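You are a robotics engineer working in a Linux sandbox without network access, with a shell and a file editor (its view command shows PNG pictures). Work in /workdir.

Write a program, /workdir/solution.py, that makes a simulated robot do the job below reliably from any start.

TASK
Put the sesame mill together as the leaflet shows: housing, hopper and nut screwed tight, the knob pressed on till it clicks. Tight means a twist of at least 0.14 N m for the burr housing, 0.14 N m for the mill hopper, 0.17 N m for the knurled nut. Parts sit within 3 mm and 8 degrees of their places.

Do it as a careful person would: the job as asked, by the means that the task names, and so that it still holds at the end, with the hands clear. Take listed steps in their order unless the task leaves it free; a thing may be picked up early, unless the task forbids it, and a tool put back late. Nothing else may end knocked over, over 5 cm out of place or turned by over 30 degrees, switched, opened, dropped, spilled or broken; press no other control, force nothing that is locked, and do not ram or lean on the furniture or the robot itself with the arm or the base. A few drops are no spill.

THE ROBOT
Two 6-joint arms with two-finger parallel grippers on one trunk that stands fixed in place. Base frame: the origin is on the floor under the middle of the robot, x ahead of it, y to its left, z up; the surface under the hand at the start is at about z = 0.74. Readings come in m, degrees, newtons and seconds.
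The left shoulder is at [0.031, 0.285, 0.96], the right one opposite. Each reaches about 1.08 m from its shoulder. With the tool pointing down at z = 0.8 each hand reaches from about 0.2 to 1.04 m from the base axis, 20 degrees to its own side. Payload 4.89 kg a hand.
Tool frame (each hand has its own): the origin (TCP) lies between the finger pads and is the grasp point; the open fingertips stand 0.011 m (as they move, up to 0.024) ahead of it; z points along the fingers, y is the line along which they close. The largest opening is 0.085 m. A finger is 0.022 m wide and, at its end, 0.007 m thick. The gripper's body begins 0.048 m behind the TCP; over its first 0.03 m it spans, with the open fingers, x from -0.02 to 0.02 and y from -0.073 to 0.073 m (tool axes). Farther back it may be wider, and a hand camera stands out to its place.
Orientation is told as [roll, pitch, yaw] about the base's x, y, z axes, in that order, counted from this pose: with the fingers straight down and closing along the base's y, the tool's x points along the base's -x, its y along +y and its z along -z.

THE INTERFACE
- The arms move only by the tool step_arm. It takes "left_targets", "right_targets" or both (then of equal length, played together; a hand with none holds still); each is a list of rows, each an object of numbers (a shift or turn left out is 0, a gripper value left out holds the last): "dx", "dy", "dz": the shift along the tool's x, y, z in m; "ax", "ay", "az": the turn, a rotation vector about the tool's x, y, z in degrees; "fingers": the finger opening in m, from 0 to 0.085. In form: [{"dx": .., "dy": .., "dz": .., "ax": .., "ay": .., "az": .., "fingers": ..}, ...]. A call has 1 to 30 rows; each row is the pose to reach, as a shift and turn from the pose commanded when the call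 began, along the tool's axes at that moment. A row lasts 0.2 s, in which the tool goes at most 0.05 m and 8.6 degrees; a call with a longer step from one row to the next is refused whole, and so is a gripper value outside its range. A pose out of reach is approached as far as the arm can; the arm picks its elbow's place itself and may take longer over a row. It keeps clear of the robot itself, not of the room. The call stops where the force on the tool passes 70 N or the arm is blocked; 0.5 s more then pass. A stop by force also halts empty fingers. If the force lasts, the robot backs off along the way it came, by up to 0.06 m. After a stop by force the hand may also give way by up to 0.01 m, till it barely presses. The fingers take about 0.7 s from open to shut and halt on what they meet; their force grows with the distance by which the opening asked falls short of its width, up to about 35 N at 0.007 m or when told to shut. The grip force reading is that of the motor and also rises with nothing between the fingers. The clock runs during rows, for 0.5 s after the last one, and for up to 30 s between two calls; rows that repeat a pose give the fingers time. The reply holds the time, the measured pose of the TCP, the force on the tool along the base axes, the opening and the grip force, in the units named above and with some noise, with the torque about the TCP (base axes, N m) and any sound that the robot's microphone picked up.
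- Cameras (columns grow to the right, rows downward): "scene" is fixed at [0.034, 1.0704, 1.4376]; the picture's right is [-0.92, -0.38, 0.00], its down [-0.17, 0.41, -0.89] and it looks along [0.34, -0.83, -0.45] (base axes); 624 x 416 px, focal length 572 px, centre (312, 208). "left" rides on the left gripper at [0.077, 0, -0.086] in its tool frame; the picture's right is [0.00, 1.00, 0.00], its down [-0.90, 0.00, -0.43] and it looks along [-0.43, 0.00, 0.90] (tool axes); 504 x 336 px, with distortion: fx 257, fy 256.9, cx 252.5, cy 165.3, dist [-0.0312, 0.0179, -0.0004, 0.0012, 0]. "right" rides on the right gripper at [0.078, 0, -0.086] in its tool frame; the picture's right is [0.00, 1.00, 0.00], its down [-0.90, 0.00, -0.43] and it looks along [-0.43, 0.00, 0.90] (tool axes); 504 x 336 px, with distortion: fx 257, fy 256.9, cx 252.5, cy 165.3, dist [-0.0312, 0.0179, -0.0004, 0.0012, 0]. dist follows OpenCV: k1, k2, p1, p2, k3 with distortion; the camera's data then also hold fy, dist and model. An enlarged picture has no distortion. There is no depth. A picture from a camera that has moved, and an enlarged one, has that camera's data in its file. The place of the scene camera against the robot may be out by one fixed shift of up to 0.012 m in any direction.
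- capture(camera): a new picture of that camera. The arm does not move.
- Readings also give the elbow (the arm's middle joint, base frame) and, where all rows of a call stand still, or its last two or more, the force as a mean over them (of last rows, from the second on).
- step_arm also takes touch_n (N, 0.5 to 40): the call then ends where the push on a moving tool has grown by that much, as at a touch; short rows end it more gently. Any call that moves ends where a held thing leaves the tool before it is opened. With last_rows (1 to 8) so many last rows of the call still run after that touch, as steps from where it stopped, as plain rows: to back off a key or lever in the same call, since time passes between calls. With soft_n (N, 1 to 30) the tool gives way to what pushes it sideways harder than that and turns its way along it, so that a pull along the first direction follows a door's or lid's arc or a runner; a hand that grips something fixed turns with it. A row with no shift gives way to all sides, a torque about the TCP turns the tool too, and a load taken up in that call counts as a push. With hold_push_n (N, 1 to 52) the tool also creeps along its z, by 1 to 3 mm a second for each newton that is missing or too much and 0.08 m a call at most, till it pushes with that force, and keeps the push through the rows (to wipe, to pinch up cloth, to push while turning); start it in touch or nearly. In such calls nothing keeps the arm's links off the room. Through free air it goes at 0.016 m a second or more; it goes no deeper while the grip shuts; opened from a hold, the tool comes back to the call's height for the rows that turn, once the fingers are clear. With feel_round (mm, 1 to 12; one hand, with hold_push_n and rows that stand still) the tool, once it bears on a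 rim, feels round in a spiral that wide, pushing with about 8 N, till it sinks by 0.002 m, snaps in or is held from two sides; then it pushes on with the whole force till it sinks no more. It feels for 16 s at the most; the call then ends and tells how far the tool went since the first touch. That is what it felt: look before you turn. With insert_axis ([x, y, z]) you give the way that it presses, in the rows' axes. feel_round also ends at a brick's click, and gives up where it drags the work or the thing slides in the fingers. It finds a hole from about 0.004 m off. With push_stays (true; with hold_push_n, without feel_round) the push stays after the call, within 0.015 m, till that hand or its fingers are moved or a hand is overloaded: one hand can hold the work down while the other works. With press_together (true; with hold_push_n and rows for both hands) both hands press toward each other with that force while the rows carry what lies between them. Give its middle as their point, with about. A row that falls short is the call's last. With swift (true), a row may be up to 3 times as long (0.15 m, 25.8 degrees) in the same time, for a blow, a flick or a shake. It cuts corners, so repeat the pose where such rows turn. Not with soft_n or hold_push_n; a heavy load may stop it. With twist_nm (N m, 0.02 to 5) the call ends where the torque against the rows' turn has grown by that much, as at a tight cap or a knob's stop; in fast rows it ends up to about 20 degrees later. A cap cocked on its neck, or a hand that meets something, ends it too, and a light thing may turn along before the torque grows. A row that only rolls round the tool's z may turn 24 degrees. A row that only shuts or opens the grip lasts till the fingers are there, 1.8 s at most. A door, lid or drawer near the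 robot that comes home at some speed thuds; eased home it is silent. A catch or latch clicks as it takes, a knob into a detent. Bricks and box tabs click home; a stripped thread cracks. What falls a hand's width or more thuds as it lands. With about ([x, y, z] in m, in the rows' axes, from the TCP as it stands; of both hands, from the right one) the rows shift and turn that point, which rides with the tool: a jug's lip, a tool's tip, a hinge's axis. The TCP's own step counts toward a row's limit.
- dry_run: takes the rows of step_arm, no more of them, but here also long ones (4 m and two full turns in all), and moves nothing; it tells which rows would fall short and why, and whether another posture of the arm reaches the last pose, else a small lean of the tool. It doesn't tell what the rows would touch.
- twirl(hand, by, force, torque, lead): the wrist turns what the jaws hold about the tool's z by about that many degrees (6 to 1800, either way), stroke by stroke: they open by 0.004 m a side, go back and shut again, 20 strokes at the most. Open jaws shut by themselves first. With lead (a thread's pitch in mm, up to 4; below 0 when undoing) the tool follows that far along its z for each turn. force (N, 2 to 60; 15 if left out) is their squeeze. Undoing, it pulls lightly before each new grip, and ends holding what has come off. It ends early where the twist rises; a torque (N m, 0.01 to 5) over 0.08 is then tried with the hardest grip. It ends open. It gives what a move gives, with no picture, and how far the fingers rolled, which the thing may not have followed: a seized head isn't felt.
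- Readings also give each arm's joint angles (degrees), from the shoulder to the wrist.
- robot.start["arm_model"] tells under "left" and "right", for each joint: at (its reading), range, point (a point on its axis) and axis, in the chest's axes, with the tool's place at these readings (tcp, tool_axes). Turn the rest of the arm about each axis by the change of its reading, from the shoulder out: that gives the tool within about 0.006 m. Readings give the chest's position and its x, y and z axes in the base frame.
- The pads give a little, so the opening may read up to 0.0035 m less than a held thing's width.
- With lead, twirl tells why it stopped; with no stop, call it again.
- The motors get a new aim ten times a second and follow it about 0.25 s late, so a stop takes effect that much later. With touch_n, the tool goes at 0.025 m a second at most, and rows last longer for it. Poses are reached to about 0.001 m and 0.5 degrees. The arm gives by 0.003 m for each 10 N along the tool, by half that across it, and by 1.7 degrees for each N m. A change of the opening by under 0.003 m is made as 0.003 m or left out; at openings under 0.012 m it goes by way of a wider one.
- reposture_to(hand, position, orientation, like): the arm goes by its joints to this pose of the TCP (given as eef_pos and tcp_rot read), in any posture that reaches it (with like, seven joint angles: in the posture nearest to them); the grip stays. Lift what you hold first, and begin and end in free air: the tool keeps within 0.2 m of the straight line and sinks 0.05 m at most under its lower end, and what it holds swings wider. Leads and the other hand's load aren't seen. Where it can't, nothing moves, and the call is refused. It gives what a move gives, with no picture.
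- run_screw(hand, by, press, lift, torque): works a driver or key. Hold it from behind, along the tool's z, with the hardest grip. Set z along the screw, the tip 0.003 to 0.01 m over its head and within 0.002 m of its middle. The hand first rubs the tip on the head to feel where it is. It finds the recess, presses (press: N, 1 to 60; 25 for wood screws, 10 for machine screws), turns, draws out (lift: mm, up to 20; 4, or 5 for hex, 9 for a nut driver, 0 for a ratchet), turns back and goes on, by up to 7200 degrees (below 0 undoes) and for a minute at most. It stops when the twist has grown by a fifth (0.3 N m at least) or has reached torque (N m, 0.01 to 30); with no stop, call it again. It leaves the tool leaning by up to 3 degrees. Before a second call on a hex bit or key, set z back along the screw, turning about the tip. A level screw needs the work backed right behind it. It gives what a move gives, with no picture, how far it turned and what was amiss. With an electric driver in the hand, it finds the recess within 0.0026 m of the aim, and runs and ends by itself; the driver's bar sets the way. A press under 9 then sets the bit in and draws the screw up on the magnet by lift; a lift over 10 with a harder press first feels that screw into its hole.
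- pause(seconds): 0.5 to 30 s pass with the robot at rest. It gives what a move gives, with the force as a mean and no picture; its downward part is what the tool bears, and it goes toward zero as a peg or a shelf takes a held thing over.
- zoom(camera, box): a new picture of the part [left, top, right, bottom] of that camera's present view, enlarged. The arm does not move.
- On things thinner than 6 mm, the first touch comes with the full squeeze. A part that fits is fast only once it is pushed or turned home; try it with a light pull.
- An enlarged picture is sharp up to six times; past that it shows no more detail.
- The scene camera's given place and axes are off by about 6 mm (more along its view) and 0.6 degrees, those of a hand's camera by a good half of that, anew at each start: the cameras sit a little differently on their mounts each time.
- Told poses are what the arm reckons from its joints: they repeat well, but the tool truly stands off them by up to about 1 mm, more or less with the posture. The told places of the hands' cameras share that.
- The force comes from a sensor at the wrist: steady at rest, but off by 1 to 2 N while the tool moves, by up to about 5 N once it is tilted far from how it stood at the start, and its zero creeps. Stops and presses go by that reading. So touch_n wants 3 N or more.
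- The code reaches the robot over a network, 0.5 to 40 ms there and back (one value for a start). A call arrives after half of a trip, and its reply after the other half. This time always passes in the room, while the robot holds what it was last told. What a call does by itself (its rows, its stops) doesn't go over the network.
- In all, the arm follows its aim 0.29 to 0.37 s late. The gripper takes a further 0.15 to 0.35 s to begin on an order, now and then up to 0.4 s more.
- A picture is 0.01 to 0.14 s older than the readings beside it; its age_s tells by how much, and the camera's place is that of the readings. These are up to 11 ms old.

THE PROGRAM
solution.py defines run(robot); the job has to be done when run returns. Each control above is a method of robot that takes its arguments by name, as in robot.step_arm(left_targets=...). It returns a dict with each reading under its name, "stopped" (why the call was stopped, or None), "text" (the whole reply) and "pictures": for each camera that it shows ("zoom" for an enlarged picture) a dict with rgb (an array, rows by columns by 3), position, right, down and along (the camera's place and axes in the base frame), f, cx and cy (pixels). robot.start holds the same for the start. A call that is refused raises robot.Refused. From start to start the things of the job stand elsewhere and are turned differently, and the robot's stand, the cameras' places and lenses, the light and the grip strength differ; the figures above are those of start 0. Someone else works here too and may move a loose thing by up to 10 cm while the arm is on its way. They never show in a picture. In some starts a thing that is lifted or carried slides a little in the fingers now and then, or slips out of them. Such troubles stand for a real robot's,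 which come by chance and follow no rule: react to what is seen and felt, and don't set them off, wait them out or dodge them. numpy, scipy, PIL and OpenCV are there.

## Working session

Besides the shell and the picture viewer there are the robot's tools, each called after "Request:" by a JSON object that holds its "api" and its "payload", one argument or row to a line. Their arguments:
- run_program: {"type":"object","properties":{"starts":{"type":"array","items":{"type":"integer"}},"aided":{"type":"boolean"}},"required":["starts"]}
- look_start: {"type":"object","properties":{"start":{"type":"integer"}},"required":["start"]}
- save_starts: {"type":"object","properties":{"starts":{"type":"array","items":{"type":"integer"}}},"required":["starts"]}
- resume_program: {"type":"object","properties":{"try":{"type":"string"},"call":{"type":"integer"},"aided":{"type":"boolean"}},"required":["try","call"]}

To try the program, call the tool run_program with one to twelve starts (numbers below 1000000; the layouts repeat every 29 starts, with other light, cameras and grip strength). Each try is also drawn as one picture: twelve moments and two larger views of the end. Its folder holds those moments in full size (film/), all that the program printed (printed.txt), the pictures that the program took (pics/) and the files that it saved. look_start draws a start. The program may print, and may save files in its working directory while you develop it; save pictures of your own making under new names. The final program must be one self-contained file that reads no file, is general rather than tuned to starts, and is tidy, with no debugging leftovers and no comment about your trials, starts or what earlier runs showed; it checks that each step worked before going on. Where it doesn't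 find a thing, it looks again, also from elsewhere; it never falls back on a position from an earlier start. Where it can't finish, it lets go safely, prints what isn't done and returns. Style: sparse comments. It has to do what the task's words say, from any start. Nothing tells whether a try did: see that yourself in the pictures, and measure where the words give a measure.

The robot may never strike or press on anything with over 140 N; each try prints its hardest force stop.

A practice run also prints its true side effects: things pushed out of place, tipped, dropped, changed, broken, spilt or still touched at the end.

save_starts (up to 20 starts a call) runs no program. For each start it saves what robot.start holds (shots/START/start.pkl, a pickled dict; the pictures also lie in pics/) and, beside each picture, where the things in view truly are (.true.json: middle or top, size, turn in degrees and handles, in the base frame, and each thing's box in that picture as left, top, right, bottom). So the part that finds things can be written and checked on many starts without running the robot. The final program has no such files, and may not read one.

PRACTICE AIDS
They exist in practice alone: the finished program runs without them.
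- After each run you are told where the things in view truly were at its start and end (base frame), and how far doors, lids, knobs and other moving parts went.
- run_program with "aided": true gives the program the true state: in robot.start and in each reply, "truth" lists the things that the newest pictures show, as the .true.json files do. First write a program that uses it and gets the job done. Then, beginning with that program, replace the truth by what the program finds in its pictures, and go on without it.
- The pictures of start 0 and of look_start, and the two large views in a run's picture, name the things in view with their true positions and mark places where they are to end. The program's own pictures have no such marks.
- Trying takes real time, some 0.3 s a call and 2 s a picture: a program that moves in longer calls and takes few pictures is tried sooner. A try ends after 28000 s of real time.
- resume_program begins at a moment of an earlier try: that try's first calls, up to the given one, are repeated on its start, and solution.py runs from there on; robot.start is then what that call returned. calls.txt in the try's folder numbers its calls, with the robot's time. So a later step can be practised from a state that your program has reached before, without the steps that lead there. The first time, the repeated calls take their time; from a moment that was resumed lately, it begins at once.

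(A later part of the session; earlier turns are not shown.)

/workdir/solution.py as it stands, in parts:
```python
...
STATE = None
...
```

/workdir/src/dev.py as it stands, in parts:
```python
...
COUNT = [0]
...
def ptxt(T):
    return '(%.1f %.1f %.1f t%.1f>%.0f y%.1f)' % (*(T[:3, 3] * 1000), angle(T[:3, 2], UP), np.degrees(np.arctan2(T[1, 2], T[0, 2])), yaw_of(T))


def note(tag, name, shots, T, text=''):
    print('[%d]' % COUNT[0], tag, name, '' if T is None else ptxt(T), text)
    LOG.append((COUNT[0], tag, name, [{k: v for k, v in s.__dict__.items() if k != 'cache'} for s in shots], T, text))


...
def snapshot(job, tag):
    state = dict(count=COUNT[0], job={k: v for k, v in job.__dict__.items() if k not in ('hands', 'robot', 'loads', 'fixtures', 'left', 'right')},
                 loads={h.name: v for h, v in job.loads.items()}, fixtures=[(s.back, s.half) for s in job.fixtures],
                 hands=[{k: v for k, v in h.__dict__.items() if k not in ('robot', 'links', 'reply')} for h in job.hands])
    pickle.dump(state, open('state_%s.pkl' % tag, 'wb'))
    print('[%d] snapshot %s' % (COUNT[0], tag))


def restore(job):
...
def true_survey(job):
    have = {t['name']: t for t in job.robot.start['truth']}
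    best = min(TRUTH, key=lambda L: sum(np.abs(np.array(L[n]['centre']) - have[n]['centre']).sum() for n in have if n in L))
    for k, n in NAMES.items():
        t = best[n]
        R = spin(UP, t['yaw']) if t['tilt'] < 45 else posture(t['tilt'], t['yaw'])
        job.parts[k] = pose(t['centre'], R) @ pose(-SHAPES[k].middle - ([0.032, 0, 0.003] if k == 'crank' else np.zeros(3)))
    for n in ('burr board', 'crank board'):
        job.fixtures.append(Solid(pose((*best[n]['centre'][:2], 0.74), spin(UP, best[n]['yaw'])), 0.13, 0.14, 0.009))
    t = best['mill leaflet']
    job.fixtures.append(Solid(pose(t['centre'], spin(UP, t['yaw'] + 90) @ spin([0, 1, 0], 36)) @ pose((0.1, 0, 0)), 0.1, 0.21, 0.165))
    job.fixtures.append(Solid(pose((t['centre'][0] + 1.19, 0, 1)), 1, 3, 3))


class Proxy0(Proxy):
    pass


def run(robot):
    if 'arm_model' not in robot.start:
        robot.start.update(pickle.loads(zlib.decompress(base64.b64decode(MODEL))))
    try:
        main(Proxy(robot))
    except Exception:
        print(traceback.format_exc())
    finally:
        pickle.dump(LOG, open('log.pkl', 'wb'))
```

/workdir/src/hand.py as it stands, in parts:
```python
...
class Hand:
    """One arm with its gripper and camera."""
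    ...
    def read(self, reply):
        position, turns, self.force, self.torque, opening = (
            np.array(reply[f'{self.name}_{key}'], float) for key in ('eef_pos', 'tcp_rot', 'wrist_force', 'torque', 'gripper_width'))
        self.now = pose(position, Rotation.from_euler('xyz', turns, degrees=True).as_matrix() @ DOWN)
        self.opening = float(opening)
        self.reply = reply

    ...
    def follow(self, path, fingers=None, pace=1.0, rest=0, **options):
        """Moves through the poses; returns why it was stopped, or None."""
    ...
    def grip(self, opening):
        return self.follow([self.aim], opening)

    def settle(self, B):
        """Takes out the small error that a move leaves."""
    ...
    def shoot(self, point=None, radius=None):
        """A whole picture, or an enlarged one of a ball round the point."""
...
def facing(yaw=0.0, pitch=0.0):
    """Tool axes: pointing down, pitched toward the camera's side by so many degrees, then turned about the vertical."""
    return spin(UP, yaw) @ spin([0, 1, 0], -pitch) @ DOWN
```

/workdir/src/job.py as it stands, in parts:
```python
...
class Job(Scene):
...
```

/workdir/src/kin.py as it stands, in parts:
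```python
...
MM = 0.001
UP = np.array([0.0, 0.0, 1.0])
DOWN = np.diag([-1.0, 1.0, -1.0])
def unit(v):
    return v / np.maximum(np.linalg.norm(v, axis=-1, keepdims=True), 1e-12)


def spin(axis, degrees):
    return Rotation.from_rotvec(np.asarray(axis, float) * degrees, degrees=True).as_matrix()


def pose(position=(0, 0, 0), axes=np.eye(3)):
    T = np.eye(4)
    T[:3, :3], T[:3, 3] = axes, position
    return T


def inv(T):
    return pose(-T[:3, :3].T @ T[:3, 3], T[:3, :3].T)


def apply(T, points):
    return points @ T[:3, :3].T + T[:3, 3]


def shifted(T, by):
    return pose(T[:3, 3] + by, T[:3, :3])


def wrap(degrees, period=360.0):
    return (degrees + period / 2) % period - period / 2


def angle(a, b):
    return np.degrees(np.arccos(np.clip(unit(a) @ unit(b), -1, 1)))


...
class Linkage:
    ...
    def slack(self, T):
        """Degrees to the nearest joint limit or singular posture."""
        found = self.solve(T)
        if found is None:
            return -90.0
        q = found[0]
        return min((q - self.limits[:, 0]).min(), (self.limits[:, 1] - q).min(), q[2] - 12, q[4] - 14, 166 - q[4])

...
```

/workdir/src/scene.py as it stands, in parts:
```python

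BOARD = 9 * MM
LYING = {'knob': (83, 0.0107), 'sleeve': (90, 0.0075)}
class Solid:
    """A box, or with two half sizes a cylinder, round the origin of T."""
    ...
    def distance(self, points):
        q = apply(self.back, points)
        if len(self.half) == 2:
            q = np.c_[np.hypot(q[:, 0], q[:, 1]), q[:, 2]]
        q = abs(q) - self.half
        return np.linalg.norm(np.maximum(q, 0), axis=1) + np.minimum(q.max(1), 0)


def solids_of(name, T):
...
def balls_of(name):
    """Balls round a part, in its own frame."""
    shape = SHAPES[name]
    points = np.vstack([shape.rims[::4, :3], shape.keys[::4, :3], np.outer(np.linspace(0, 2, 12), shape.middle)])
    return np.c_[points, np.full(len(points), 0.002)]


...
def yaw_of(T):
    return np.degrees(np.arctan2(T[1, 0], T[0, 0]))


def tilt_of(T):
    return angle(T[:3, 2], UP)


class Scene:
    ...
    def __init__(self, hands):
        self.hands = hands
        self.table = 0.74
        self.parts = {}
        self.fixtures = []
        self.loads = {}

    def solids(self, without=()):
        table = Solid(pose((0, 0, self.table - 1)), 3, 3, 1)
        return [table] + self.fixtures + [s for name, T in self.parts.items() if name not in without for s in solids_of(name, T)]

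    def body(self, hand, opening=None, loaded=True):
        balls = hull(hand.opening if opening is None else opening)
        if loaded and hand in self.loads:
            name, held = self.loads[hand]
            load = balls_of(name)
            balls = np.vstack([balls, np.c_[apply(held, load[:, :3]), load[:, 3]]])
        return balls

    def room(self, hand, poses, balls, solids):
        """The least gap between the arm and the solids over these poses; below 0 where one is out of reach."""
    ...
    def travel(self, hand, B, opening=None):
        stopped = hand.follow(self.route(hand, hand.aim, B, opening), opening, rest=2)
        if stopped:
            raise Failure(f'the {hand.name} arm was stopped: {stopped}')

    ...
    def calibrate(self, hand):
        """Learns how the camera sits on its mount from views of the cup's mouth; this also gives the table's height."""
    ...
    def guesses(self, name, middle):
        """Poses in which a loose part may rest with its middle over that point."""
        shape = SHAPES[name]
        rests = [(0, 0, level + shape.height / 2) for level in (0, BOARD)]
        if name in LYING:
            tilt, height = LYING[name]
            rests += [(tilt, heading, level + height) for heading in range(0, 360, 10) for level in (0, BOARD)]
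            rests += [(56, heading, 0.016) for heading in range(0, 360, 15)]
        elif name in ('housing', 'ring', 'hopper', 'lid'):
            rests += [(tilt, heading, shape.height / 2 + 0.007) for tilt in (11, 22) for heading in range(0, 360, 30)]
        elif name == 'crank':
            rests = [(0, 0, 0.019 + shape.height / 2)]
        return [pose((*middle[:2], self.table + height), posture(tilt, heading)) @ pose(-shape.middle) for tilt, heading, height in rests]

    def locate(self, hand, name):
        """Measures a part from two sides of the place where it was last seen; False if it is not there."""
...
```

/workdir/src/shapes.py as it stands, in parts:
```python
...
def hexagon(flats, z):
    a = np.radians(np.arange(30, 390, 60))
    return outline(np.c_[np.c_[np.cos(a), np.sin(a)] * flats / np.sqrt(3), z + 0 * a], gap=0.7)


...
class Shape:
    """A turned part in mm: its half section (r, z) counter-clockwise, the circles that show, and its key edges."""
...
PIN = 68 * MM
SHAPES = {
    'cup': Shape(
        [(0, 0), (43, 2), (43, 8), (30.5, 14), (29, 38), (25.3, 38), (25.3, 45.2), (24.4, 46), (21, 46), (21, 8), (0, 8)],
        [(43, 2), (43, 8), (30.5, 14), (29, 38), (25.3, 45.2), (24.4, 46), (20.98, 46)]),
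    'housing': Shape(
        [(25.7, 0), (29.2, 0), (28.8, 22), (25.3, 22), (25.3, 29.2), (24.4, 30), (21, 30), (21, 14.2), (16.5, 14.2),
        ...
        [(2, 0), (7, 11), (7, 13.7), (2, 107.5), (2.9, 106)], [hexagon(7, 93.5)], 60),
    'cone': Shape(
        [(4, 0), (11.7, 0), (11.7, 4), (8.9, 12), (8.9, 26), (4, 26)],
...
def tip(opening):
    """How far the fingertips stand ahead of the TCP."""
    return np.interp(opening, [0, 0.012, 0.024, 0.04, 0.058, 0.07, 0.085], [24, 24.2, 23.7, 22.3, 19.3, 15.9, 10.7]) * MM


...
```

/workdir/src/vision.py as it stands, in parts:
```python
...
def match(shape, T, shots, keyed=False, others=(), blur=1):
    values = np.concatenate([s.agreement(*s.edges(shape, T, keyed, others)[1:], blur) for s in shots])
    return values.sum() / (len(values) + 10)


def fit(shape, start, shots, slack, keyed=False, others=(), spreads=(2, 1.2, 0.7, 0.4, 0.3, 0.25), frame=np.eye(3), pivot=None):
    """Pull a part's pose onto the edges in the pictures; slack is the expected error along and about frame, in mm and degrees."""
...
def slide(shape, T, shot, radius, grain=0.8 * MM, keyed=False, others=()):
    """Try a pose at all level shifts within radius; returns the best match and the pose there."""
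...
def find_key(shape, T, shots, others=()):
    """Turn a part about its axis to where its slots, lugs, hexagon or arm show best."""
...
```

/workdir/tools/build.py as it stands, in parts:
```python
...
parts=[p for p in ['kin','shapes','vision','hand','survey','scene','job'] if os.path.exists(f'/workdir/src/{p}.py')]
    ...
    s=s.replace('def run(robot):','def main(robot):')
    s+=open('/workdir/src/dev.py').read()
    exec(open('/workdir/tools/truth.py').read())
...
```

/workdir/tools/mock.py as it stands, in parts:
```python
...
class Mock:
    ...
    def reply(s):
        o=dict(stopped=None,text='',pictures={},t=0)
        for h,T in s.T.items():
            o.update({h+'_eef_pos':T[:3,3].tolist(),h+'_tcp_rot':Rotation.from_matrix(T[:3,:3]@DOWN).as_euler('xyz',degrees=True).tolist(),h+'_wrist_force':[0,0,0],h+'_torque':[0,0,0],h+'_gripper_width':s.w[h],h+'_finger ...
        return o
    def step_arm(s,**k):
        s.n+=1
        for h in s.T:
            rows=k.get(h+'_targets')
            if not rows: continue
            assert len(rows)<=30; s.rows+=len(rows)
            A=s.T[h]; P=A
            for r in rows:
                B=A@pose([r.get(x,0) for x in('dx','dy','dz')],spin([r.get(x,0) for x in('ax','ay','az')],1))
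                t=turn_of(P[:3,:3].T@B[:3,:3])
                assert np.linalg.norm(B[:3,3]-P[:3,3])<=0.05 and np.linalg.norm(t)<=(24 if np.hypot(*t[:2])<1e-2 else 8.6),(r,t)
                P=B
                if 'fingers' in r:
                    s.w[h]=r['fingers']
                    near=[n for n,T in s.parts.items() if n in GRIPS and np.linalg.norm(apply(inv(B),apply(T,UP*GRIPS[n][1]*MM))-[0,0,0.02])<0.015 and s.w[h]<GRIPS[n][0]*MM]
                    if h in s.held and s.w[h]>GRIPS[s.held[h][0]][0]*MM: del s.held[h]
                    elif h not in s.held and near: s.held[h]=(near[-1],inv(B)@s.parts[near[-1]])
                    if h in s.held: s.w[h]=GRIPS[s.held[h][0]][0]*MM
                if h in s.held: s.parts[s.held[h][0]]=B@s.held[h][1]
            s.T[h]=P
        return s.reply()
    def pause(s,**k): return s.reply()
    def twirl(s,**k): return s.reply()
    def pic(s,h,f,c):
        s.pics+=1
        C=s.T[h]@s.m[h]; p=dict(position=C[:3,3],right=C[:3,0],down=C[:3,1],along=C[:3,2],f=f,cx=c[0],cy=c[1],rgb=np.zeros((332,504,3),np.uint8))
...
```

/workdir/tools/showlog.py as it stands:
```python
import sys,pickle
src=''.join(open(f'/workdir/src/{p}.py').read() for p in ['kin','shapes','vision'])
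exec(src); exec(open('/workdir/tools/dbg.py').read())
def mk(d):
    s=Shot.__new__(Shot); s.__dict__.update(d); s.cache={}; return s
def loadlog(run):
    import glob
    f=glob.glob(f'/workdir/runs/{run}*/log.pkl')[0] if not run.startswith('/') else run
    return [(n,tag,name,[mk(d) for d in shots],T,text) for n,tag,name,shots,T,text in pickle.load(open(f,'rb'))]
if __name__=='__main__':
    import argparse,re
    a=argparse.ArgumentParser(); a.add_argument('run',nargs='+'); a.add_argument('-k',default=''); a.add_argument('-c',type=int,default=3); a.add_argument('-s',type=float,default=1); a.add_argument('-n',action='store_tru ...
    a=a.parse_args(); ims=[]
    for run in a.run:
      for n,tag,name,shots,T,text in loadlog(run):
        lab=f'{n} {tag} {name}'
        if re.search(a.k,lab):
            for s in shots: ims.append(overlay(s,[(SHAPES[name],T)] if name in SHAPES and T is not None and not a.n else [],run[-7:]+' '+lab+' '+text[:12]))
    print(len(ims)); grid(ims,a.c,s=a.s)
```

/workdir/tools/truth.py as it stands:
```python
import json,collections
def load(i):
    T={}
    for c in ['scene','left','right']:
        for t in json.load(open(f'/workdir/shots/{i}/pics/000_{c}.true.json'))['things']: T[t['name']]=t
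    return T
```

View /tmp/m.png

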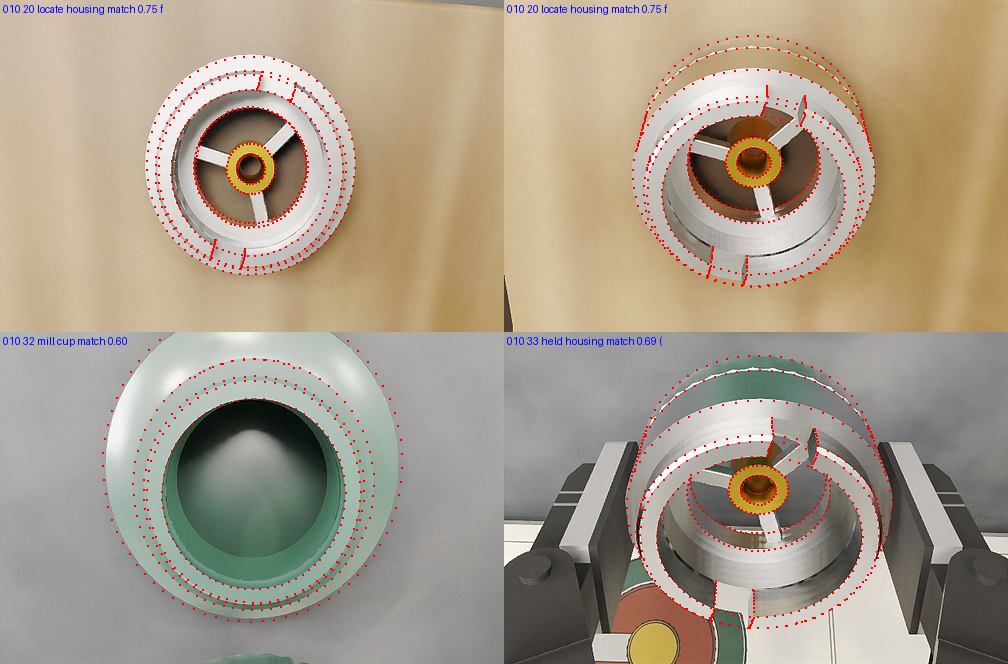

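```bash
cd /workdir; cat > exp/common.py <<'E'
def show(hand, tag=''):
    print('[%d]' % COUNT[0], tag, ptxt(hand.now @ pose(axes=DOWN)), 'F', hand.force, 'T', hand.torque, 'w %.1f' % (hand.opening * 1000))


def tail(hand):
    print('   ', [l for l in hand.reply['text'].split('\n') if not l.startswith(('left', 'right', 't:', 'chest'))])
E
cat exp/common.py - > exp/e2.py <<'E'


def main(robot):
    job = Job(robot)
    restore(job)
    L, R = job.hands
    L.aim = L.now
    centre = L.now[:3, 3]
    for stroke in range(4):
        L.grip(0.068)
        L.follow([pose(L.aim[:3, 3], facing(90))] if stroke == 0 else [pose(L.aim[:3, 3], facing(0)), pose(L.aim[:3, 3], facing(90))], rest=1)
        L.settle(pose((*centre[:2], L.aim[2, 3]), facing(90)))
        L.grip(0)
        show(L, 'gripped')
        stopped = None
        for k in range(3):
            stopped = L.follow([L.aim @ pose(axes=spin(UP, 60))], pace=0.5, hold_push_n=15, twist_nm=0.25)
            show(L, 'turned')
            if stopped:
                tail(L)
                break
        if stopped:
            break
    for k in range(4):
        L.follow([L.aim @ pose(axes=spin(UP, 1.5))], rest=2, hold_push_n=15)
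        show(L, 'more')
    L.grip(0.075)
    show(L, 'open')
    L.follow([shifted(L.aim, UP * 0.08)])
E
python tools/build.py --exp exp/e2.py --state runs/010_start18/state_housing_on.pkl; sed -n 35,38p runs/010_start18/calls.txt
```

```text
35 53.6 s step_arm
36 54.7 s step_arm
37 56.0 s step_arm
38 57.0 s pause
```

Request:
{"api": "resume_program", "payload": {
  "try": "010_start18",
  "call": 37,
  "aided": true
}}

```text
start 18: the program ran to its end; ended at 56 s after 0 calls; force stops 0; side effects: sm housing is still touched; picture: runs/011_start18/film.png
truly, at the start (base frame, m): mill cup middle [0.623, -0.077, 0.763], turned 54.0 degrees; mill shaft middle [0.64, 0.159, 0.803], turned -94.0 degrees; cone burr middle [0.607, 0.293, 0.762], turned -23.0 degrees; ring burr middle [0.748, 0.255, 0.752], turned 77.0 degrees; spacer sleeve middle [0.501, 0.447, 0.762], turned -14.0 degrees; hopper lid middle [0.498, -0.432, 0.757], turned 4.0 degrees; mill crank middle [0.664, -0.311, 0.768], turned -94.0 degrees; burr housing middle [0.462, 0.237, 0.764], turned 163.0 degrees; mill hopper middle [0.68, -0.442, 0.774], turned 82.0 degrees; knurled nut middle [0.571, -0.325, 0.757], turned -170.0 degrees; crank knob middle [0.676, -0.206, 0.752], turned -54.0 degrees; crank board middle [0.571, -0.343, 0.749], turned -94.0 degrees; burr board middle [0.556, 0.246, 0.752], turned -94.0 degrees; mill leaflet middle [0.855, -0.01, 0.873], turned -91.0 degrees
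truly, at the end (base frame, m): mill cup middle [0.622, -0.078, 0.763], turned 54.0 degrees; mill shaft middle [0.64, 0.159, 0.803], turned -94.0 degrees; cone burr middle [0.607, 0.293, 0.762], turned -23.0 degrees; ring burr middle [0.748, 0.255, 0.752], turned 77.0 degrees; spacer sleeve middle [0.501, 0.447, 0.762], turned -14.0 degrees; hopper lid middle [0.498, -0.432, 0.757], turned 4.0 degrees; mill crank middle [0.664, -0.311, 0.768], turned -94.0 degrees; burr housing middle [0.622, -0.078, 0.798], turned 165.0 degrees; mill hopper middle [0.68, -0.442, 0.774], turned 82.0 degrees; knurled nut middle [0.571, -0.325, 0.757], turned -170.0 degrees; crank knob middle [0.676, -0.206, 0.752], turned -54.0 degrees; mill leaflet middle [0.855, -0.01, 0.873], turned -91.0 degrees; crank board middle [0.571, -0.343, 0.749], turned -94.0 degrees; burr board middle [0.556, 0.246, 0.752], turned -94.0 degrees
Traceback (most recent call last):
  File "solution.py", line 842, in run
    main(Proxy(robot))
    ~~~~^^^^^^^^^^^^^^
  File "solution.py", line 862, in main
    job = Job(robot)
  File "solution.py", line 713, in __init__
    super().__init__([Hand(robot, 'left'), Hand(robot, 'right')])
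                      ~~~~^^^^^^^^^^^^^^^
  File "solution.py", line 409, in __init__
    picture = robot.start['pictures'][name]
              ~~~~~~~~~~~~~~~~~~~~~~~^^^^^^
KeyError: 'left'
```

```bash
cd /workdir; python - <<'E'
s=open('src/dev.py').read()
s=s.replace("if 'arm_model' not in robot.start:","if STATE:")
s=s.replace("class Proxy0(Proxy):\n    pass\n\n\n","")
open('src/dev.py','w').write(s)
E
python tools/build.py --exp exp/e2.py --state runs/010_start18/state_housing_on.pkl; python tools/mock.py 18 | tail -4
```

```text
[65] more (622.7 -77.8 1031.2 t0.0>0 y-94.5) F [0. 0. 0.] T [0. 0. 0.] w 0.0
[66] more (622.7 -77.8 1031.2 t0.0>0 y-96.0) F [0. 0. 0.] T [0. 0. 0.] w 0.0
[67] open (622.7 -77.8 1031.2 t0.0>0 y-96.0) F [0. 0. 0.] T [0. 0. 0.] w 75.0
calls 31 rows 147 pics 0
```

Request:
{"api": "resume_program", "payload": {
  "try": "010_start18",
  "call": 37,
  "aided": true
}}

```text
start 18: the program ran to its end; ended at 107 s after 30 calls; force stops 0; side effects: none; picture: runs/012_start18/film.png
truly, at the start (base frame, m): mill cup middle [0.623, -0.077, 0.763], turned 54.0 degrees; mill shaft middle [0.64, 0.159, 0.803], turned -94.0 degrees; cone burr middle [0.607, 0.293, 0.762], turned -23.0 degrees; ring burr middle [0.748, 0.255, 0.752], turned 77.0 degrees; spacer sleeve middle [0.501, 0.447, 0.762], turned -14.0 degrees; hopper lid middle [0.498, -0.432, 0.757], turned 4.0 degrees; mill crank middle [0.664, -0.311, 0.768], turned -94.0 degrees; burr housing middle [0.462, 0.237, 0.764], turned 163.0 degrees; mill hopper middle [0.68, -0.442, 0.774], turned 82.0 degrees; knurled nut middle [0.571, -0.325, 0.757], turned -170.0 degrees; crank knob middle [0.676, -0.206, 0.752], turned -54.0 degrees; crank board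 middle [0.571, -0.343, 0.749], turned -94.0 degrees; burr board middle [0.556, 0.246, 0.752], turned -94.0 degrees; mill leaflet middle [0.855, -0.01, 0.873], turned -91.0 degrees
truly, at the end (base frame, m): mill cup middle [0.624, -0.08, 0.763], turned 13.0 degrees; mill shaft middle [0.64, 0.159, 0.803], turned -94.0 degrees; cone burr middle [0.607, 0.293, 0.762], turned -23.0 degrees; ring burr middle [0.748, 0.255, 0.752], turned 77.0 degrees; spacer sleeve middle [0.501, 0.447, 0.762], turned -14.0 degrees; hopper lid middle [0.498, -0.432, 0.757], turned 4.0 degrees; mill crank middle [0.664, -0.311, 0.768], turned -94.0 degrees; burr housing middle [0.624, -0.08, 0.795], turned 125.0 degrees; mill hopper middle [0.68, -0.442, 0.774], turned 82.0 degrees; knurled nut middle [0.571, -0.325, 0.757], turned -170.0 degrees; crank knob middle [0.676, -0.206, 0.752], turned -54.0 degrees; mill leaflet middle [0.855, -0.01, 0.873], turned -91.0 degrees; crank board middle [0.571, -0.343, 0.749], turned -94.0 degrees; burr board middle [0.556, 0.246, 0.752], turned -94.0 degrees
[43] gripped (622.1 -77.8 807.1 t0.2>-90 y90.0) F [-0.3  0.4  0.8] T [0.04 0.14 0.01] w 57.7
[44] turned (622.8 -78.3 806.5 t0.3>-131 y30.1) F [-0.6  0.3 14. ] T [0.07 0.15 0.03] w 57.7
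[45] turned (622.7 -79.0 806.2 t0.3>168 y-30.1) F [-3.3 -0.7 15.8] T [-0.06 -0.08  0.03] w 57.7
[46] turned (622.2 -79.4 805.5 t0.2>117 y-90.0) F [-1.9 -1.2 13.8] T [0.05 0.13 0.04] w 57.7
[52] gripped (622.0 -77.9 798.3 t0.3>-162 y89.9) F [-0.1  0.3  0.5] T [-0.04 -0.01  0.  ] w 57.7
[53] turned (623.1 -78.1 797.7 t0.3>139 y30.1) F [-1.1  1.3 14. ] T [-0.08 -0.07  0.04] w 57.7
[54] turned (623.3 -79.1 797.0 t0.5>113 y-29.9) F [-2.2  0.  13.8] T [-0.35  0.11  0.02] w 57.7
[55] turned (622.7 -79.5 796.7 t0.4>57 y-89.8) F [-2.7 -3.3 14.2] T [-0.13  0.23  0.03] w 57.7
[60] gripped (622.6 -78.3 789.8 t0.3>-45 y90.0) F [-0.6  0.6  0.5] T [-0.06 -0.05  0.  ] w 58.5
[61] STOP stopped in row 5 (left hand): the torque grew by the amount asked; the commanded pose is now the measured one
[61] turned (623.3 -79.5 789.2 t0.2>118 y55.0) F [-0.3  0.2  0.8] T [-0.03  0.07 -0.05] w 58.5
    ['stopped in row 5 (left hand): the torque grew by the amount asked; the commanded pose is now the measured one']
[62] more (623.7 -79.5 789.2 t0.3>99 y54.4) F [-4.2  2.4 16.6] T [0.07 0.12 0.25] w 58.5
[63] more (624.5 -79.7 789.5 t0.2>116 y52.9) F [-2.3  1.  14.5] T [0.06 0.12 0.27] w 58.5
[64] more (624.5 -79.9 789.5 t0.2>115 y51.3) F [-1.7  0.5 16.2] T [0.08 0.15 0.27] w 58.5
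[65] more (624.5 -79.9 789.5 t0.2>113 y49.8) F [-1.2  0.2 14.4] T [0.05 0.14 0.29] w 58.5
[66] open (624.5 -79.9 789.5 t0.2>113 y49.8) F [-0.6  0.1  0.4] T [-0.02 -0.07  0.01] w 74.7
```

```bash
cd /workdir
python - <<'E'
s=open('src/scene.py').read()
s=s.replace("""        self.fixtures = []
""","""        self.boards = []
        self.fixtures = []
""")
s=s.replace("""    def solids(self, without=()):
        table = Solid(pose((0, 0, self.table - 1)), 3, 3, 1)
        return [table] + self.fixtures + [s for name, T in self.parts.items() if name not in without for s in solids_of(name, T)]
""","""    def floors(self):
        return [Solid(pose((0, 0, self.table - 1)), 3, 3, 1)] + [Solid(pose((x, y, self.table), spin(UP, yaw)), *BOARD) for x, y, yaw in self.boards]

    def things(self, without=()):
        return self.fixtures + [solid for name, T in self.parts.items() if name not in without for solid in solids_of(name, T)]

    def solids(self):
        return self.floors() + self.things()
""")
s=s.replace("BOARD = 9 * MM","BOARD = 0.13, 0.14, 0.009").replace("in (0, BOARD)","in (0, BOARD[2])")
open('src/scene.py','w').write(s)
s=open('src/dev.py').read()
s=s.replace("job.fixtures.append(Solid(pose((*best[n]['centre'][:2], 0.74), spin(UP, best[n]['yaw'])), 0.13, 0.14, 0.009))","job.boards.append((*best[n]['centre'][:2], best[n]['yaw'] + 90))")
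s=s.replace("        t = best[n]\n","        if n not in best:\n            continue\n        t = best[n]\n")
open('src/dev.py','w').write(s)
E
cat > src/job.py <<'E'


# width, height of the fingertips over the part's foot, directions in which the jaws may close
ROUND = range(0, 360, 15)
GRIPS = {
    'housing': (58, 6, ROUND), 'shaft': (7, 72, range(0, 360, 60)), 'cone': (17, 15, range(0, 360, 60)), 'ring': (40.8, 18, ROUND),
    'sleeve': (15, 25, ROUND), 'hopper': (58, 30, ROUND), 'lid': (58, 8.5, ROUND), 'crank': (19, 3, (90, 270)),
    'nut': (24, 3.5, ROUND), 'knob': (24, 12, ROUND)}
# height of each part's foot in the finished mill
SEATS = {'cup': 0, 'housing': 38, 'shaft': 39.2, 'cone': 53, 'ring': 52.2, 'sleeve': 79, 'hopper': 60, 'lid': 103, 'crank': 124,
         'nut': 136.5, 'knob': 127.5}


def backed(T, by):
    return T @ pose((0, 0, -by))


def turned(T, centre, degrees):
    """A pose turned about the vertical through centre."""
    return pose(centre, spin(UP, degrees)) @ pose(-centre) @ T


class Job(Scene):
    def __init__(self, robot):
        self.robot = robot
        super().__init__([Hand(robot, 'left'), Hand(robot, 'right')])
        self.left, self.right = self.hands
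        self.mill = ['cup']

    def park(self, hand):
        home = pose((0.42, hand.side * 0.55, self.table + 0.33), DOWN)
        if not np.allclose(hand.aim, home, atol=0.005):
            self.travel(hand, home)

    def hand_for(self, name):
        hand = self.left if self.parts[name][1, 3] > 0 else self.right
        self.park(self.right if hand is self.left else self.left)
        return hand

    def merit(self, hand, G, opening, name):
        """How freely the open hand comes in to a part; below 0 where it does not."""
        poses, balls = [G, backed(G, 0.02), backed(G, 0.05)], self.body(hand, opening, False)
        floor, side = (self.room(hand, poses, balls, solids) / MM for solids in (self.floors(), self.things([name])))
        return min(floor, side) if min(floor, side) < 0.5 else 2 * min(floor, 3) + min(side, 8) + min(hand.links.slack(G), 20) / 5

    def grasps(self, name):
        width, height, directions = GRIPS[name]
        return [self.parts[name] @ pose((0, 0, height * MM + tip(width * MM)), spin(UP, direction - 90) @ DOWN) for direction in directions]

    def take(self, hand, name, grasps):
        width = GRIPS[name][0] * MM
        options = [(self.merit(hand, G, width + spare, name) + spare / 0.008 - angle(G[:3, 0], DOWN[:, 0]) / 90, G, width + spare)
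                   for G in grasps for spare in (0.018, 0.01)]
        merit, G, opening = max(options, key=lambda option: option[0])
        part = apply(inv(G) @ self.parts[name], balls_of(name)[:, :3])
        above = backed(G, tip(opening) - part[:, 2].min() + 0.01)
        self.travel(hand, above, opening)
        hand.settle(above)
        hand.follow([G], touch_n=4, rest=1)
        hand.settle(G)
        hand.grip(0)
        held = inv(hand.now) @ self.parts.pop(name)
        print('[%d] gripped' % COUNT[0], name, hand.opening, 'merit %.1f' % merit, ptxt(hand.now @ pose(axes=DOWN)))  # DEV
        self.loads[hand] = name, held
        hand.follow([shifted(hand.aim, UP * 0.025)], pace=0.5, rest=1)

    def let_go(self, hand, spare=0.012):
        name, held = self.loads.pop(hand)
        self.parts[name] = hand.now @ held
        hand.grip(GRIPS[name][0] * MM + spare)
        hand.aim = hand.now
        part = apply(held, balls_of(name)[:, :3])
        hand.follow([backed(hand.aim, tip(hand.opening) - part[:, 2].min() + 0.008)], pace=0.5)

    def stand_up(self, hand, name):
        """Takes a lying part with the hand leaning one way, and sets it down on its foot with the hand leaning the other."""
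        T, (width, height, _) = self.parts[name], GRIPS[name]
        heading = np.degrees(np.arctan2(T[1, 2], T[0, 2]))
        point = apply(T, UP * (height + 8) * MM)
        plans = []
        for flip, lean in ((0, 27), (0, 33), (180, 52), (180, 58)):
            G = backed(pose(point, facing(heading + 180, lean) @ spin(UP, flip)), 0.0)
            G = backed(G, tip(width * MM) - (0.005 if name == 'sleeve' else 0.008))
            held = inv(G) @ T
            for yaw in range(0, 360, 30):
                P = pose((*point[:2], self.level(point)), spin(UP, yaw)) @ inv(held)
                plans.append((min(self.merit(hand, G, (width + 14) * MM, name), self.merit(hand, P, (width + 14) * MM, name)), G, P))
        merit, G, P = max(plans, key=lambda plan: plan[0] - angle(plan[1][:3, 0], plan[2][:3, 0]) / 200)
        print('stand up', merit, ptxt(G @ pose(axes=DOWN)), ptxt(P @ pose(axes=DOWN)))  # DEV
        self.take(hand, name, [G])
        self.travel(hand, shifted(P, UP * 0.015))
        self.inspect(hand)
        hand.follow([shifted(P, -UP * 0.003)], touch_n=3)
        self.let_go(hand)

    def level(self, point):
        on_board = any(board.distance(np.array([[*point[:2], self.table]]))[0] < 0 for board in self.floors()[1:])
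        return self.table + on_board * BOARD[2]

    def fetch(self, name):
        hand = self.hand_for(name)
        self.locate(hand, name)
        if tilt_of(self.parts[name]) > 40:
            self.stand_up(hand, name)
            self.locate(hand, name)
        self.take(hand, name, self.grasps(name))
        return hand

    def inspect(self, hand):
        """Measures how the part sits in the fingers."""
        name, held = self.loads[hand]
        shape = SHAPES[name]
        shot = hand.shoot(apply(hand.now @ held, shape.middle), shape.reach + 0.004)
        T = fit(shape, shot.tool @ held, [shot], [0.7, 0.7, 1, 1, 1.5, 2], bool(shape.period), frame=shot.tool[:3, :3])
        note('held', name, [shot], T, 'match %.2f %s -> %s' % (match(shape, T, [shot]), ptxt(pose(axes=DOWN) @ held), ptxt(pose(axes=DOWN) @ inv(shot.tool) @ T)))  # DEV
        self.loads[hand] = name, inv(shot.tool) @ T

    def seat(self, name, yaw=0.0):
        return pose(self.parts['cup'][:3, 3] + UP * SEATS[name] * MM, spin(UP, yaw))

    def top(self):
        return max(SEATS[name] * MM + SHAPES[name].height for name in self.mill)

    def others(self, name):
        return [(SHAPES[other], self.parts[other]) for other in self.mill if other != name]

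    def sight(self, hand, yaw, point):
        """Brings the camera over a point of the mill, with the held part beside it."""
        name, held = self.loads[hand]
        axes = facing(yaw)
        drop = apply(held, balls_of(name)[:, :3])[:, 2].max()
        self.travel(hand, pose(np.r_[point[:2], self.table + self.top() + drop + 0.018] - axes @ [0.058, 0, 0], axes))

    def measure_mill(self, hand):
        widest = next(name for name in ('lid', 'hopper', 'housing', 'cup') if name in self.mill)
        shape, T, others = SHAPES[widest], self.parts[widest], self.others(widest)
        shot = hand.shoot(apply(T, UP * shape.height), 0.036)
        found = slide(shape, T, shot, 0.008, others=others)[1]
        for name in self.mill:
            self.parts[name] = shifted(self.parts[name], found[:3, 3] - T[:3, 3])
        T, others = found, self.others(widest)
        found = fit(shape, T, [shot], [2, 2, 0.2, 0.05, 0.05, 0.1], others=others)
        if shape.period:
            found = fit(shape, find_key(shape, found, [shot], others), [shot], [1, 1, 0.2, 0.05, 0.05, 3], True, others, (0.7, 0.4, 0.3))
        note('mill', widest, [shot], found, 'match %.2f' % match(shape, found, [shot], others=others))  # DEV
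        for name in self.mill:
            self.parts[name] = shifted(self.parts[name], (found[:3, 3] - T[:3, 3]) * [1, 1, 0])
        self.parts[widest][:3, :3] = spin(UP, yaw_of(found))

    def measure_shaft(self, hand):
        shape, others = SHAPES['tip'], []
        T = self.seat('shaft', yaw_of(self.parts['shaft']))
        shot = hand.shoot(apply(T, UP * shape.height), 0.01)
        T = slide(shape, T, shot, 0.005, 0.25 * MM)[1]
        T = fit(shape, T, [shot], [1, 1, 0.1, 0.05, 0.05, 0.1], spreads=(0.5, 0.3, 0.2))
        T = fit(shape, find_key(shape, T, [shot]), [shot], [1, 1, 0.1, 0.05, 0.05, 5], True, spreads=(0.3, 0.2, 0.15))
        note('shaft', 'tip', [shot], T, 'match %.2f' % match(shape, T, [shot], True))  # DEV
        foot = self.seat('shaft')[:3, 3]
        axis = unit(apply(T, UP * shape.height) - foot)
        self.parts['shaft'] = pose(foot, spin(np.cross(UP, axis), 180 / np.pi) @ spin(UP, yaw_of(T)))

    def tool_yaw(self, hand, part_yaw, period, wanted=0.0):
        """The tool's yaw, nearest the wanted one, that brings the held part to a yaw."""
        return wanted + wrap(part_yaw - yaw_of(pose(axes=DOWN) @ self.loads[hand][1]) - wanted, period)

    def target(self, hand, seat, yaw):
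        """The tool pose with about this yaw that holds the part upright at seat."""
        held = self.loads[hand][1]
        return pose(seat, spin(UP, yaw + yaw_of(pose(axes=DOWN) @ held))) @ inv(held)

    def lower(self, hand, goal, entry, aside=np.zeros(3), short=-0.002, touch=5):
        """Lowers the part from entry over the goal till it touches; returns the height that is left."""
        above = shifted(goal, aside + UP * (entry + 0.005))
        self.travel(hand, above)
        hand.settle(above)
        hand.follow([shifted(goal, aside + UP * (entry - 0.012)), shifted(goal, UP * short)] if entry > 0.02 else [shifted(goal, UP * short)], touch_n=touch, rest=1)
        print('[%d] lowered' % COUNT[0], self.loads[hand][0], 'left %.1f' % ((hand.now[2, 3] - goal[2, 3]) / MM), hand.force)  # DEV
        return hand.now[2, 3] - goal[2, 3]

    def check(self, hand, name):
        shape, others = SHAPES[name], self.others(name)
        T = self.seat(name, yaw_of(self.parts[name])) if name != 'knob' else self.parts[name]
        shot = hand.shoot(apply(T, shape.middle), shape.reach + 0.008)
        poses = [fit(shape, shifted(T, UP * up * MM), [shot], [0.3, 0.3, 3, 0.5, 0.5, 1], others=others, spreads=(1, 0.6, 0.3)) for up in (0, 2.5, 5, 8, 12)]
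        found = max(poses, key=lambda P: match(shape, P, [shot], others=others))
        note('check', name, [shot], found, 'match %.2f up %.1f' % (match(shape, found, [shot], others=others), (found[2, 3] - T[2, 3]) / MM))  # DEV
        self.parts[name] = T
        self.mill.append(name)

    def screw(self, hand, name, start, end, push, twist):
        """Turns the held part home in strokes between two yaws; the push keeps the mill from turning along."""
        width = GRIPS[name][0] * MM
        centre = apply(hand.now @ self.loads[hand][1], np.zeros(3))
        total = 0  # DEV
        for stroke in range(30):
            hand.follow([hand.aim] * 3, hold_push_n=push)
            yaw = yaw_of(hand.now @ pose(axes=DOWN))
            sweep = (yaw - end + 20) % 360 - 20
            path = [turned(hand.aim, centre, -a) for a in np.linspace(0, sweep, int(sweep / 8) + 2)[1:]]
            stopped = None
            for first in range(0, len(path), 30):
                stopped = stopped or hand.follow(path[first:first + 30], hold_push_n=push, twist_nm=twist)
            total += (yaw - yaw_of(hand.now @ pose(axes=DOWN)) + 20) % 360 - 20  # DEV
            print('[%d] stroke' % COUNT[0], round(total), 'foot %.1f' % (((hand.now @ self.loads[hand][1])[2, 3] - self.seat(name)[2, 3]) / MM), hand.force, hand.torque, hand.opening)  # DEV
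            if stopped:
                break
            height = hand.now[2, 3]
            hand.follow([backed(hand.aim, push * 0.45 * MM)], rest=1)
            hand.grip(width + 0.01)
            hand.aim = hand.now
            here = pose((*centre[:2], height), facing(yaw_of(hand.now @ pose(axes=DOWN))))
            hand.follow([here])
            hand.follow([turned(here, centre, (start - end) * k / 2) for k in (1, 2)], rest=1)
            hand.settle(pose(here[:3, 3], facing(start)))
            hand.grip(0)
            part = pose((*centre[:2], height - apply(self.loads[hand][1], np.zeros(3))[2]))
            self.loads[hand] = name, inv(hand.now) @ part
        for k in range(3):  # DEV
            hand.follow([turned(hand.aim, centre, -1)], rest=2, hold_push_n=push)  # DEV
            print('   more', hand.force, hand.torque, ptxt(hand.now @ pose(axes=DOWN)))  # DEV
        hand.follow([backed(hand.aim, push * 0.45 * MM)], rest=1)

    def screw_on(self, name):
        hand = self.fetch(name)
        self.sight(hand, 0, self.parts['cup'][:3, 3])
        self.measure_mill(hand)
        self.inspect(hand)
        self.lower(hand, self.target(hand, self.seat(name)[:3, 3], 0), self.top() - SEATS[name] * MM)
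        snapshot(self, name + '_on')  # DEV
        self.screw(hand, name, 110, -110, 18, 0.18)
        self.let_go(hand)
        self.check(hand, name)

    def set_in(self, name):
        hand = self.fetch(name)
        mate = {'cone': 'shaft', 'crank': 'shaft', 'ring': 'housing'}.get(name)
        wanted = self.tool_yaw(hand, 110, 360) if name == 'crank' else 0
        period = SHAPES[mate].period if mate else 0
        yaw = self.tool_yaw(hand, yaw_of(self.parts[mate]), period, wanted) if mate else 0
        self.sight(hand, yaw, self.parts['cup'][:3, 3])
        self.measure_mill(hand)
        aside = np.zeros(3)
        if name in ('cone', 'sleeve', 'lid', 'crank'):
            self.measure_shaft(hand)
            aside = self.parts['shaft'][:3, 2] * [1, 1, 0] * 0.1
        self.inspect(hand)
        yaw = self.tool_yaw(hand, yaw_of(self.parts[mate]), period, yaw) if mate else 0
        goal = self.target(hand, self.seat(name)[:3, 3], yaw)
        palm = self.table + self.top() + 0.0015 - (goal[2, 3] + 0.048) if name != 'shaft' else -1
        self.lower(hand, goal, self.top() - SEATS[name] * MM, aside, max(palm, -0.002))
        self.let_go(hand)
        self.check(hand, name)

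    def screw_nut(self):
        hand = self.fetch('nut')
        helper = self.right if hand is self.left else self.left
        direction = yaw_of(self.parts['crank'])
        yaw = wrap(direction)
        self.sight(hand, yaw, self.parts['cup'][:3, 3])
        self.measure_mill(hand)
        self.measure_shaft(hand)
        self.inspect(hand)
        goal = self.target(hand, apply(self.parts['shaft'], UP * 0.1) * [1, 1, 0] + UP * self.seat('nut')[2, 3], yaw)
        self.lower(hand, goal, 0.011)
        snapshot(self, 'nut_on')  # DEV
        hold = backed(pose(apply(self.parts['crank'], np.array([0.057, 0, 0.002])), facing(direction - 180, 52)), 0.014)
        above = backed(hold, 0.05)
        self.travel(helper, above, 0.04)
        helper.follow([hold], touch_n=4)
        helper.grip(0)
        print('holder', helper.opening, helper.force)  # DEV
        snapshot(self, 'nut_held')  # DEV
        self.screw(hand, 'nut', yaw + 75, yaw - 105, 5, 0.2)
        self.let_go(hand)
        helper.grip(0.04)
        helper.aim = helper.now
        helper.follow([above], pace=0.5)
        self.check(hand, 'nut')
        self.park(helper)

    def press_knob(self):
        hand = self.fetch('knob')
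        pin = apply(self.parts['crank'], np.array([PIN, 0, 0.0035]))
        self.sight(hand, 0, pin)
        shape = SHAPES['crank']
        shot = hand.shoot(pin, 0.03)
        T = fit(shape, self.parts['crank'], [shot], [1, 1, 0.2, 0.1, 0.1, 3], True, self.others('crank'))
        note('pin', 'crank', [shot], T)  # DEV
        self.parts['crank'] = T
        self.inspect(hand)
        goal = self.target(hand, apply(T, np.array([PIN, 0, 0.0035])), 0)
        self.lower(hand, goal, 0.016)
        snapshot(self, 'knob_on')  # DEV
        for push in (8, 14, 20, 26, 32):
            hand.follow([hand.aim] * 5, hold_push_n=push)
            print('[%d] press' % COUNT[0], push, 'left %.1f' % ((hand.now[2, 3] - goal[2, 3]) / MM), hand.force, ptxt(hand.now @ pose(axes=DOWN)), hand.reply['text'].split('\n')[-2:])  # DEV
        hand.follow([backed(hand.aim, 0.014)], rest=1)
        self.inspect(hand)
        self.let_go(hand)
        self.check(hand, 'knob')
E
python - <<'E'
s=open('/workdir/src/shapes.py').read()
s=s.replace("    'cone': Shape(","""    'tip': Shape(
        [(0, 88), (3.5, 88), (3.5, 93.5), (2.9, 96.5), (2.9, 106), (2, 107.5), (0, 107.5)], [(2, 107.5), (2.9, 106)], [hexagon(7, 93.5)], 60),
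    'cone': Shape(""")
open('/workdir/src/shapes.py','w').write(s)
E
cat > exp/e3.py <<'E'
def main(robot):
    job = Job(robot)
    steps = ['cal', 'housing', 'shaft', 'cone', 'ring', 'sleeve', 'hopper', 'lid', 'crank', 'nut', 'knob']
    if STATE:
        restore(job)
        steps = [s for s in steps[1:] if s not in job.mill]
    else:
        true_survey(job)
    for step in steps:
        if step == 'cal':
            for hand, other in (job.hands, job.hands[::-1]):
                job.park(other)
                job.calibrate(hand)
        elif step in ('housing', 'hopper'):
            job.screw_on(step)
        elif step == 'nut':
            job.screw_nut()
        elif step == 'knob':
            job.press_knob()
        else:
            job.set_in(step)
        snapshot(job, step)
    for hand in job.hands:
        job.park(hand)
E
python - <<'E'
s=open('/workdir/tools/mock.py').read()
s=s.replace("            s.T[h]=P\n        return s.reply()","""            s.T[h]=P
        o=s.reply()
        if 'twist_nm' in k:
            s.tw=getattr(s,'tw',0)+1
            if s.tw%3==0: o['stopped']='the torque grew by the amount asked'
        return o""")
open('/workdir/tools/mock.py','w').write(s)
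E
python tools/build.py --exp exp/e3.py; time python tools/mock.py 18 | cut -c1-170 | grep -v -e more -e press -e snapshot -e stroke -e held
```

```text
calibrate left 7 [ -0.03   0.13  -0.83  -0.81   0.25  -0.17 623.   -77.   786.37] 0.18
calibrate right 7 [  0.03   0.2   -0.95  -0.74  -0.14   0.11 622.99 -77.   786.39] 0.168
[37] locate housing (461.8 237.0 749.9 t0.0>-6 y-90.5) match 0.71 free (461.7 237.0 750.0 t0.2>-6 y0.0)
[40] gripped housing 0.058 merit 20.2 (461.8 237.0 775.2 t0.0>-6 y-0.5)
[43] mill cup (622.8 -77.0 741.1 t0.0>176 y-0.0) match 0.77
[46] lowered housing left -2.0 [0. 0. 0.]
[62] STOP the torque grew by the amount asked
[69] check housing (623.4 -76.4 792.5 t0.5>-129 y137.0) match 0.70 up 14.1
[73] locate shaft (639.8 159.0 750.6 t0.0>-64 y12.9) match 0.88 free (639.7 159.0 750.6 t0.0>-33 y-0.0)
[76] gripped shaft 0.007 merit 20.1 (639.8 159.0 846.7 t0.0>-64 y-17.1)
[79] mill housing (622.4 -76.8 778.4 t0.0>4 y-141.2) match 0.30
[82] lowered shaft left -2.0 [0. 0. 0.]
[85] check shaft (622.7 -76.8 780.2 t0.6>178 y30.3) match 0.66 up 0.6
[89] locate cone (606.8 293.0 750.0 t0.0>-6 y12.1) match 0.89 free (606.7 293.0 750.0 t0.3>-5 y-0.0)
[92] gripped cone 0.017 merit 20.1 (606.8 293.0 789.0 t0.0>-6 y-17.9)
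[95] mill housing (622.6 -76.7 778.4 t0.0>168 y143.3) match 0.33
[96] shaft tip (623.9 -76.8 779.6 t0.0>0 y12.5) match 0.52
[99] lowered cone left 8.4 [0. 0. 0.]
[102] check cone (622.5 -76.7 802.2 t0.1>140 y12.5) match 0.73 up 8.9
[106] locate ring (747.8 255.0 741.0 t0.0>-53 y4.1) match 0.95 free (747.8 255.0 740.9 t0.1>-71 y29.9)
[109] gripped ring 0.040799999999999996 merit 20.2 (747.8 255.0 781.1 t0.0>-53 y4.1)
[112] mill housing (622.7 -76.4 778.4 t0.0>-12 y-179.4) match 0.36
[115] lowered ring left 8.0 [0. 0. 0.]
[118] check ring (622.7 -76.4 800.5 t0.0>179 y0.6) match 0.58 up 8.0
[122] locate sleeve (500.6 447.0 740.3 t0.0>173 y0.0) match 0.77 free (500.6 447.0 740.6 t0.0>173 y0.0)
[125] gripped sleeve 0.015 merit 20.2 (500.6 447.0 789.4 t0.0>173 y0.0)
[128] mill housing (627.2 -76.0 778.2 t0.0>15 y-156.4) match 0.30
[129] shaft tip (622.9 -76.9 779.6 t0.0>158 y0.0) match 0.29
[132] lowered sleeve left -2.0 [0. 0. 0.]
[135] check sleeve (627.2 -76.0 818.4 t0.5>-173 y-0.0) match 0.74 up -1.0
[140] locate hopper (679.0 -447.0 750.9 t6.2>81 y60.6) match 0.39 free (679.0 -447.0 750.9 t6.2>81 y60.6)
[143] gripped hopper 0.058 merit 20.2 (679.8 -441.7 799.9 t6.2>81 y0.7)
[146] mill housing (628.1 -70.6 778.3 t0.0>31 y-127.5) match 0.27
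[149] lowered hopper left -2.0 [0. 0. 0.]
[165] STOP the torque grew by the amount asked
[172] check hopper (628.2 -69.5 814.5 t0.2>-124 y137.0) match 0.48 up 14.1
[176] locate lid (497.8 -432.0 749.8 t0.0>27 y-0.0) match 0.91 free (497.8 -432.0 749.8 t0.1>19 y-89.9)
[179] gripped lid 0.058 merit 20.2 (497.8 -432.0 777.6 t0.0>27 y-0.0)
[182] mill hopper (626.8 -70.0 800.3 t0.0>-4 y137.0) match 0.25
[183] shaft tip (630.2 -66.9 779.6 t0.0>169 y-1.0) match 0.17
[186] lowered lid left -2.0 [0. 0. 0.]
[189] check lid (626.8 -70.0 841.5 t0.2>-2 y-0.0) match 0.70 up -1.9
[193] locate crank (666.1 -279.1 759.9 t0.0>-18 y-86.8) match 0.93 free (666.0 -279.1 760.0 t0.0>24 y-0.0)
[196] gripped crank 0.019 merit 19.3 (666.1 -279.1 786.9 t0.0>-18 y-86.8)
[200] mill lid (629.4 -67.5 843.3 t0.0>171 y-0.0) match 0.32
[201] shaft tip (631.4 -69.5 779.6 t0.0>-4 y7.7) match 0.19
[204] lowered crank left -2.0 [0. 0. 0.]
[207] check crank (629.4 -67.6 862.6 t0.0>146 y127.7) match 0.40 up -1.8
[212] locate nut (570.8 -325.0 750.4 t0.0>175 y-0.0) match 0.91 free (570.8 -325.0 750.4 t0.3>172 y-0.0)
[215] gripped nut 0.024 merit 20.2 (570.8 -325.0 777.6 t0.0>175 y-0.0)
[219] mill lid (630.0 -68.5 843.3 t0.0>-157 y-0.0) match 0.37
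[220] shaft tip (630.8 -68.1 779.6 t0.0>-42 y-11.1) match 0.19
[223] lowered nut left -2.0 [0. 0. 0.]
holder 0.0 [0. 0. 0.]
[242] STOP the torque grew by the amount asked
[251] check nut (630.4 -68.2 882.3 t0.0>97 y177.0) match 0.85 up 5.4
[256] locate knob (667.1 -193.9 751.3 t82.9>-54 y-58.8) match 0.78 free (667.1 -193.9 751.3 t82.9>-54 y-58.8)
stand up -6.619412984185327 (682.9 -215.7 767.8 t27.0>-54 y126.0) (667.4 -203.6 769.2 t55.9>151 y150.6)
[259] gripped knob 0.024 merit -5.3 (682.9 -215.7 767.8 t27.0>-54 y126.0)
[270] locate knob (686.9 -211.2 756.8 t50.7>173 y165.5) match 0.42 free (686.9 -211.2 756.8 t50.7>173 y165.5)
[273] gripped knob 0.0 merit 19.7 (659.5 -207.8 779.4 t50.7>173 y8.8)
[276] pin crank (629.9 -68.6 864.4 t0.0>27 y126.4) 
[279] lowered knob left -2.0 [0. 0. 0.]
[289] check knob (589.6 -13.8 879.9 t0.0>-107 y165.0) match 0.00 up 0.0
calls 217 rows 1611 pics 73
real	0m22.924s
user	0m21.849s
sys	0m0.567s
```

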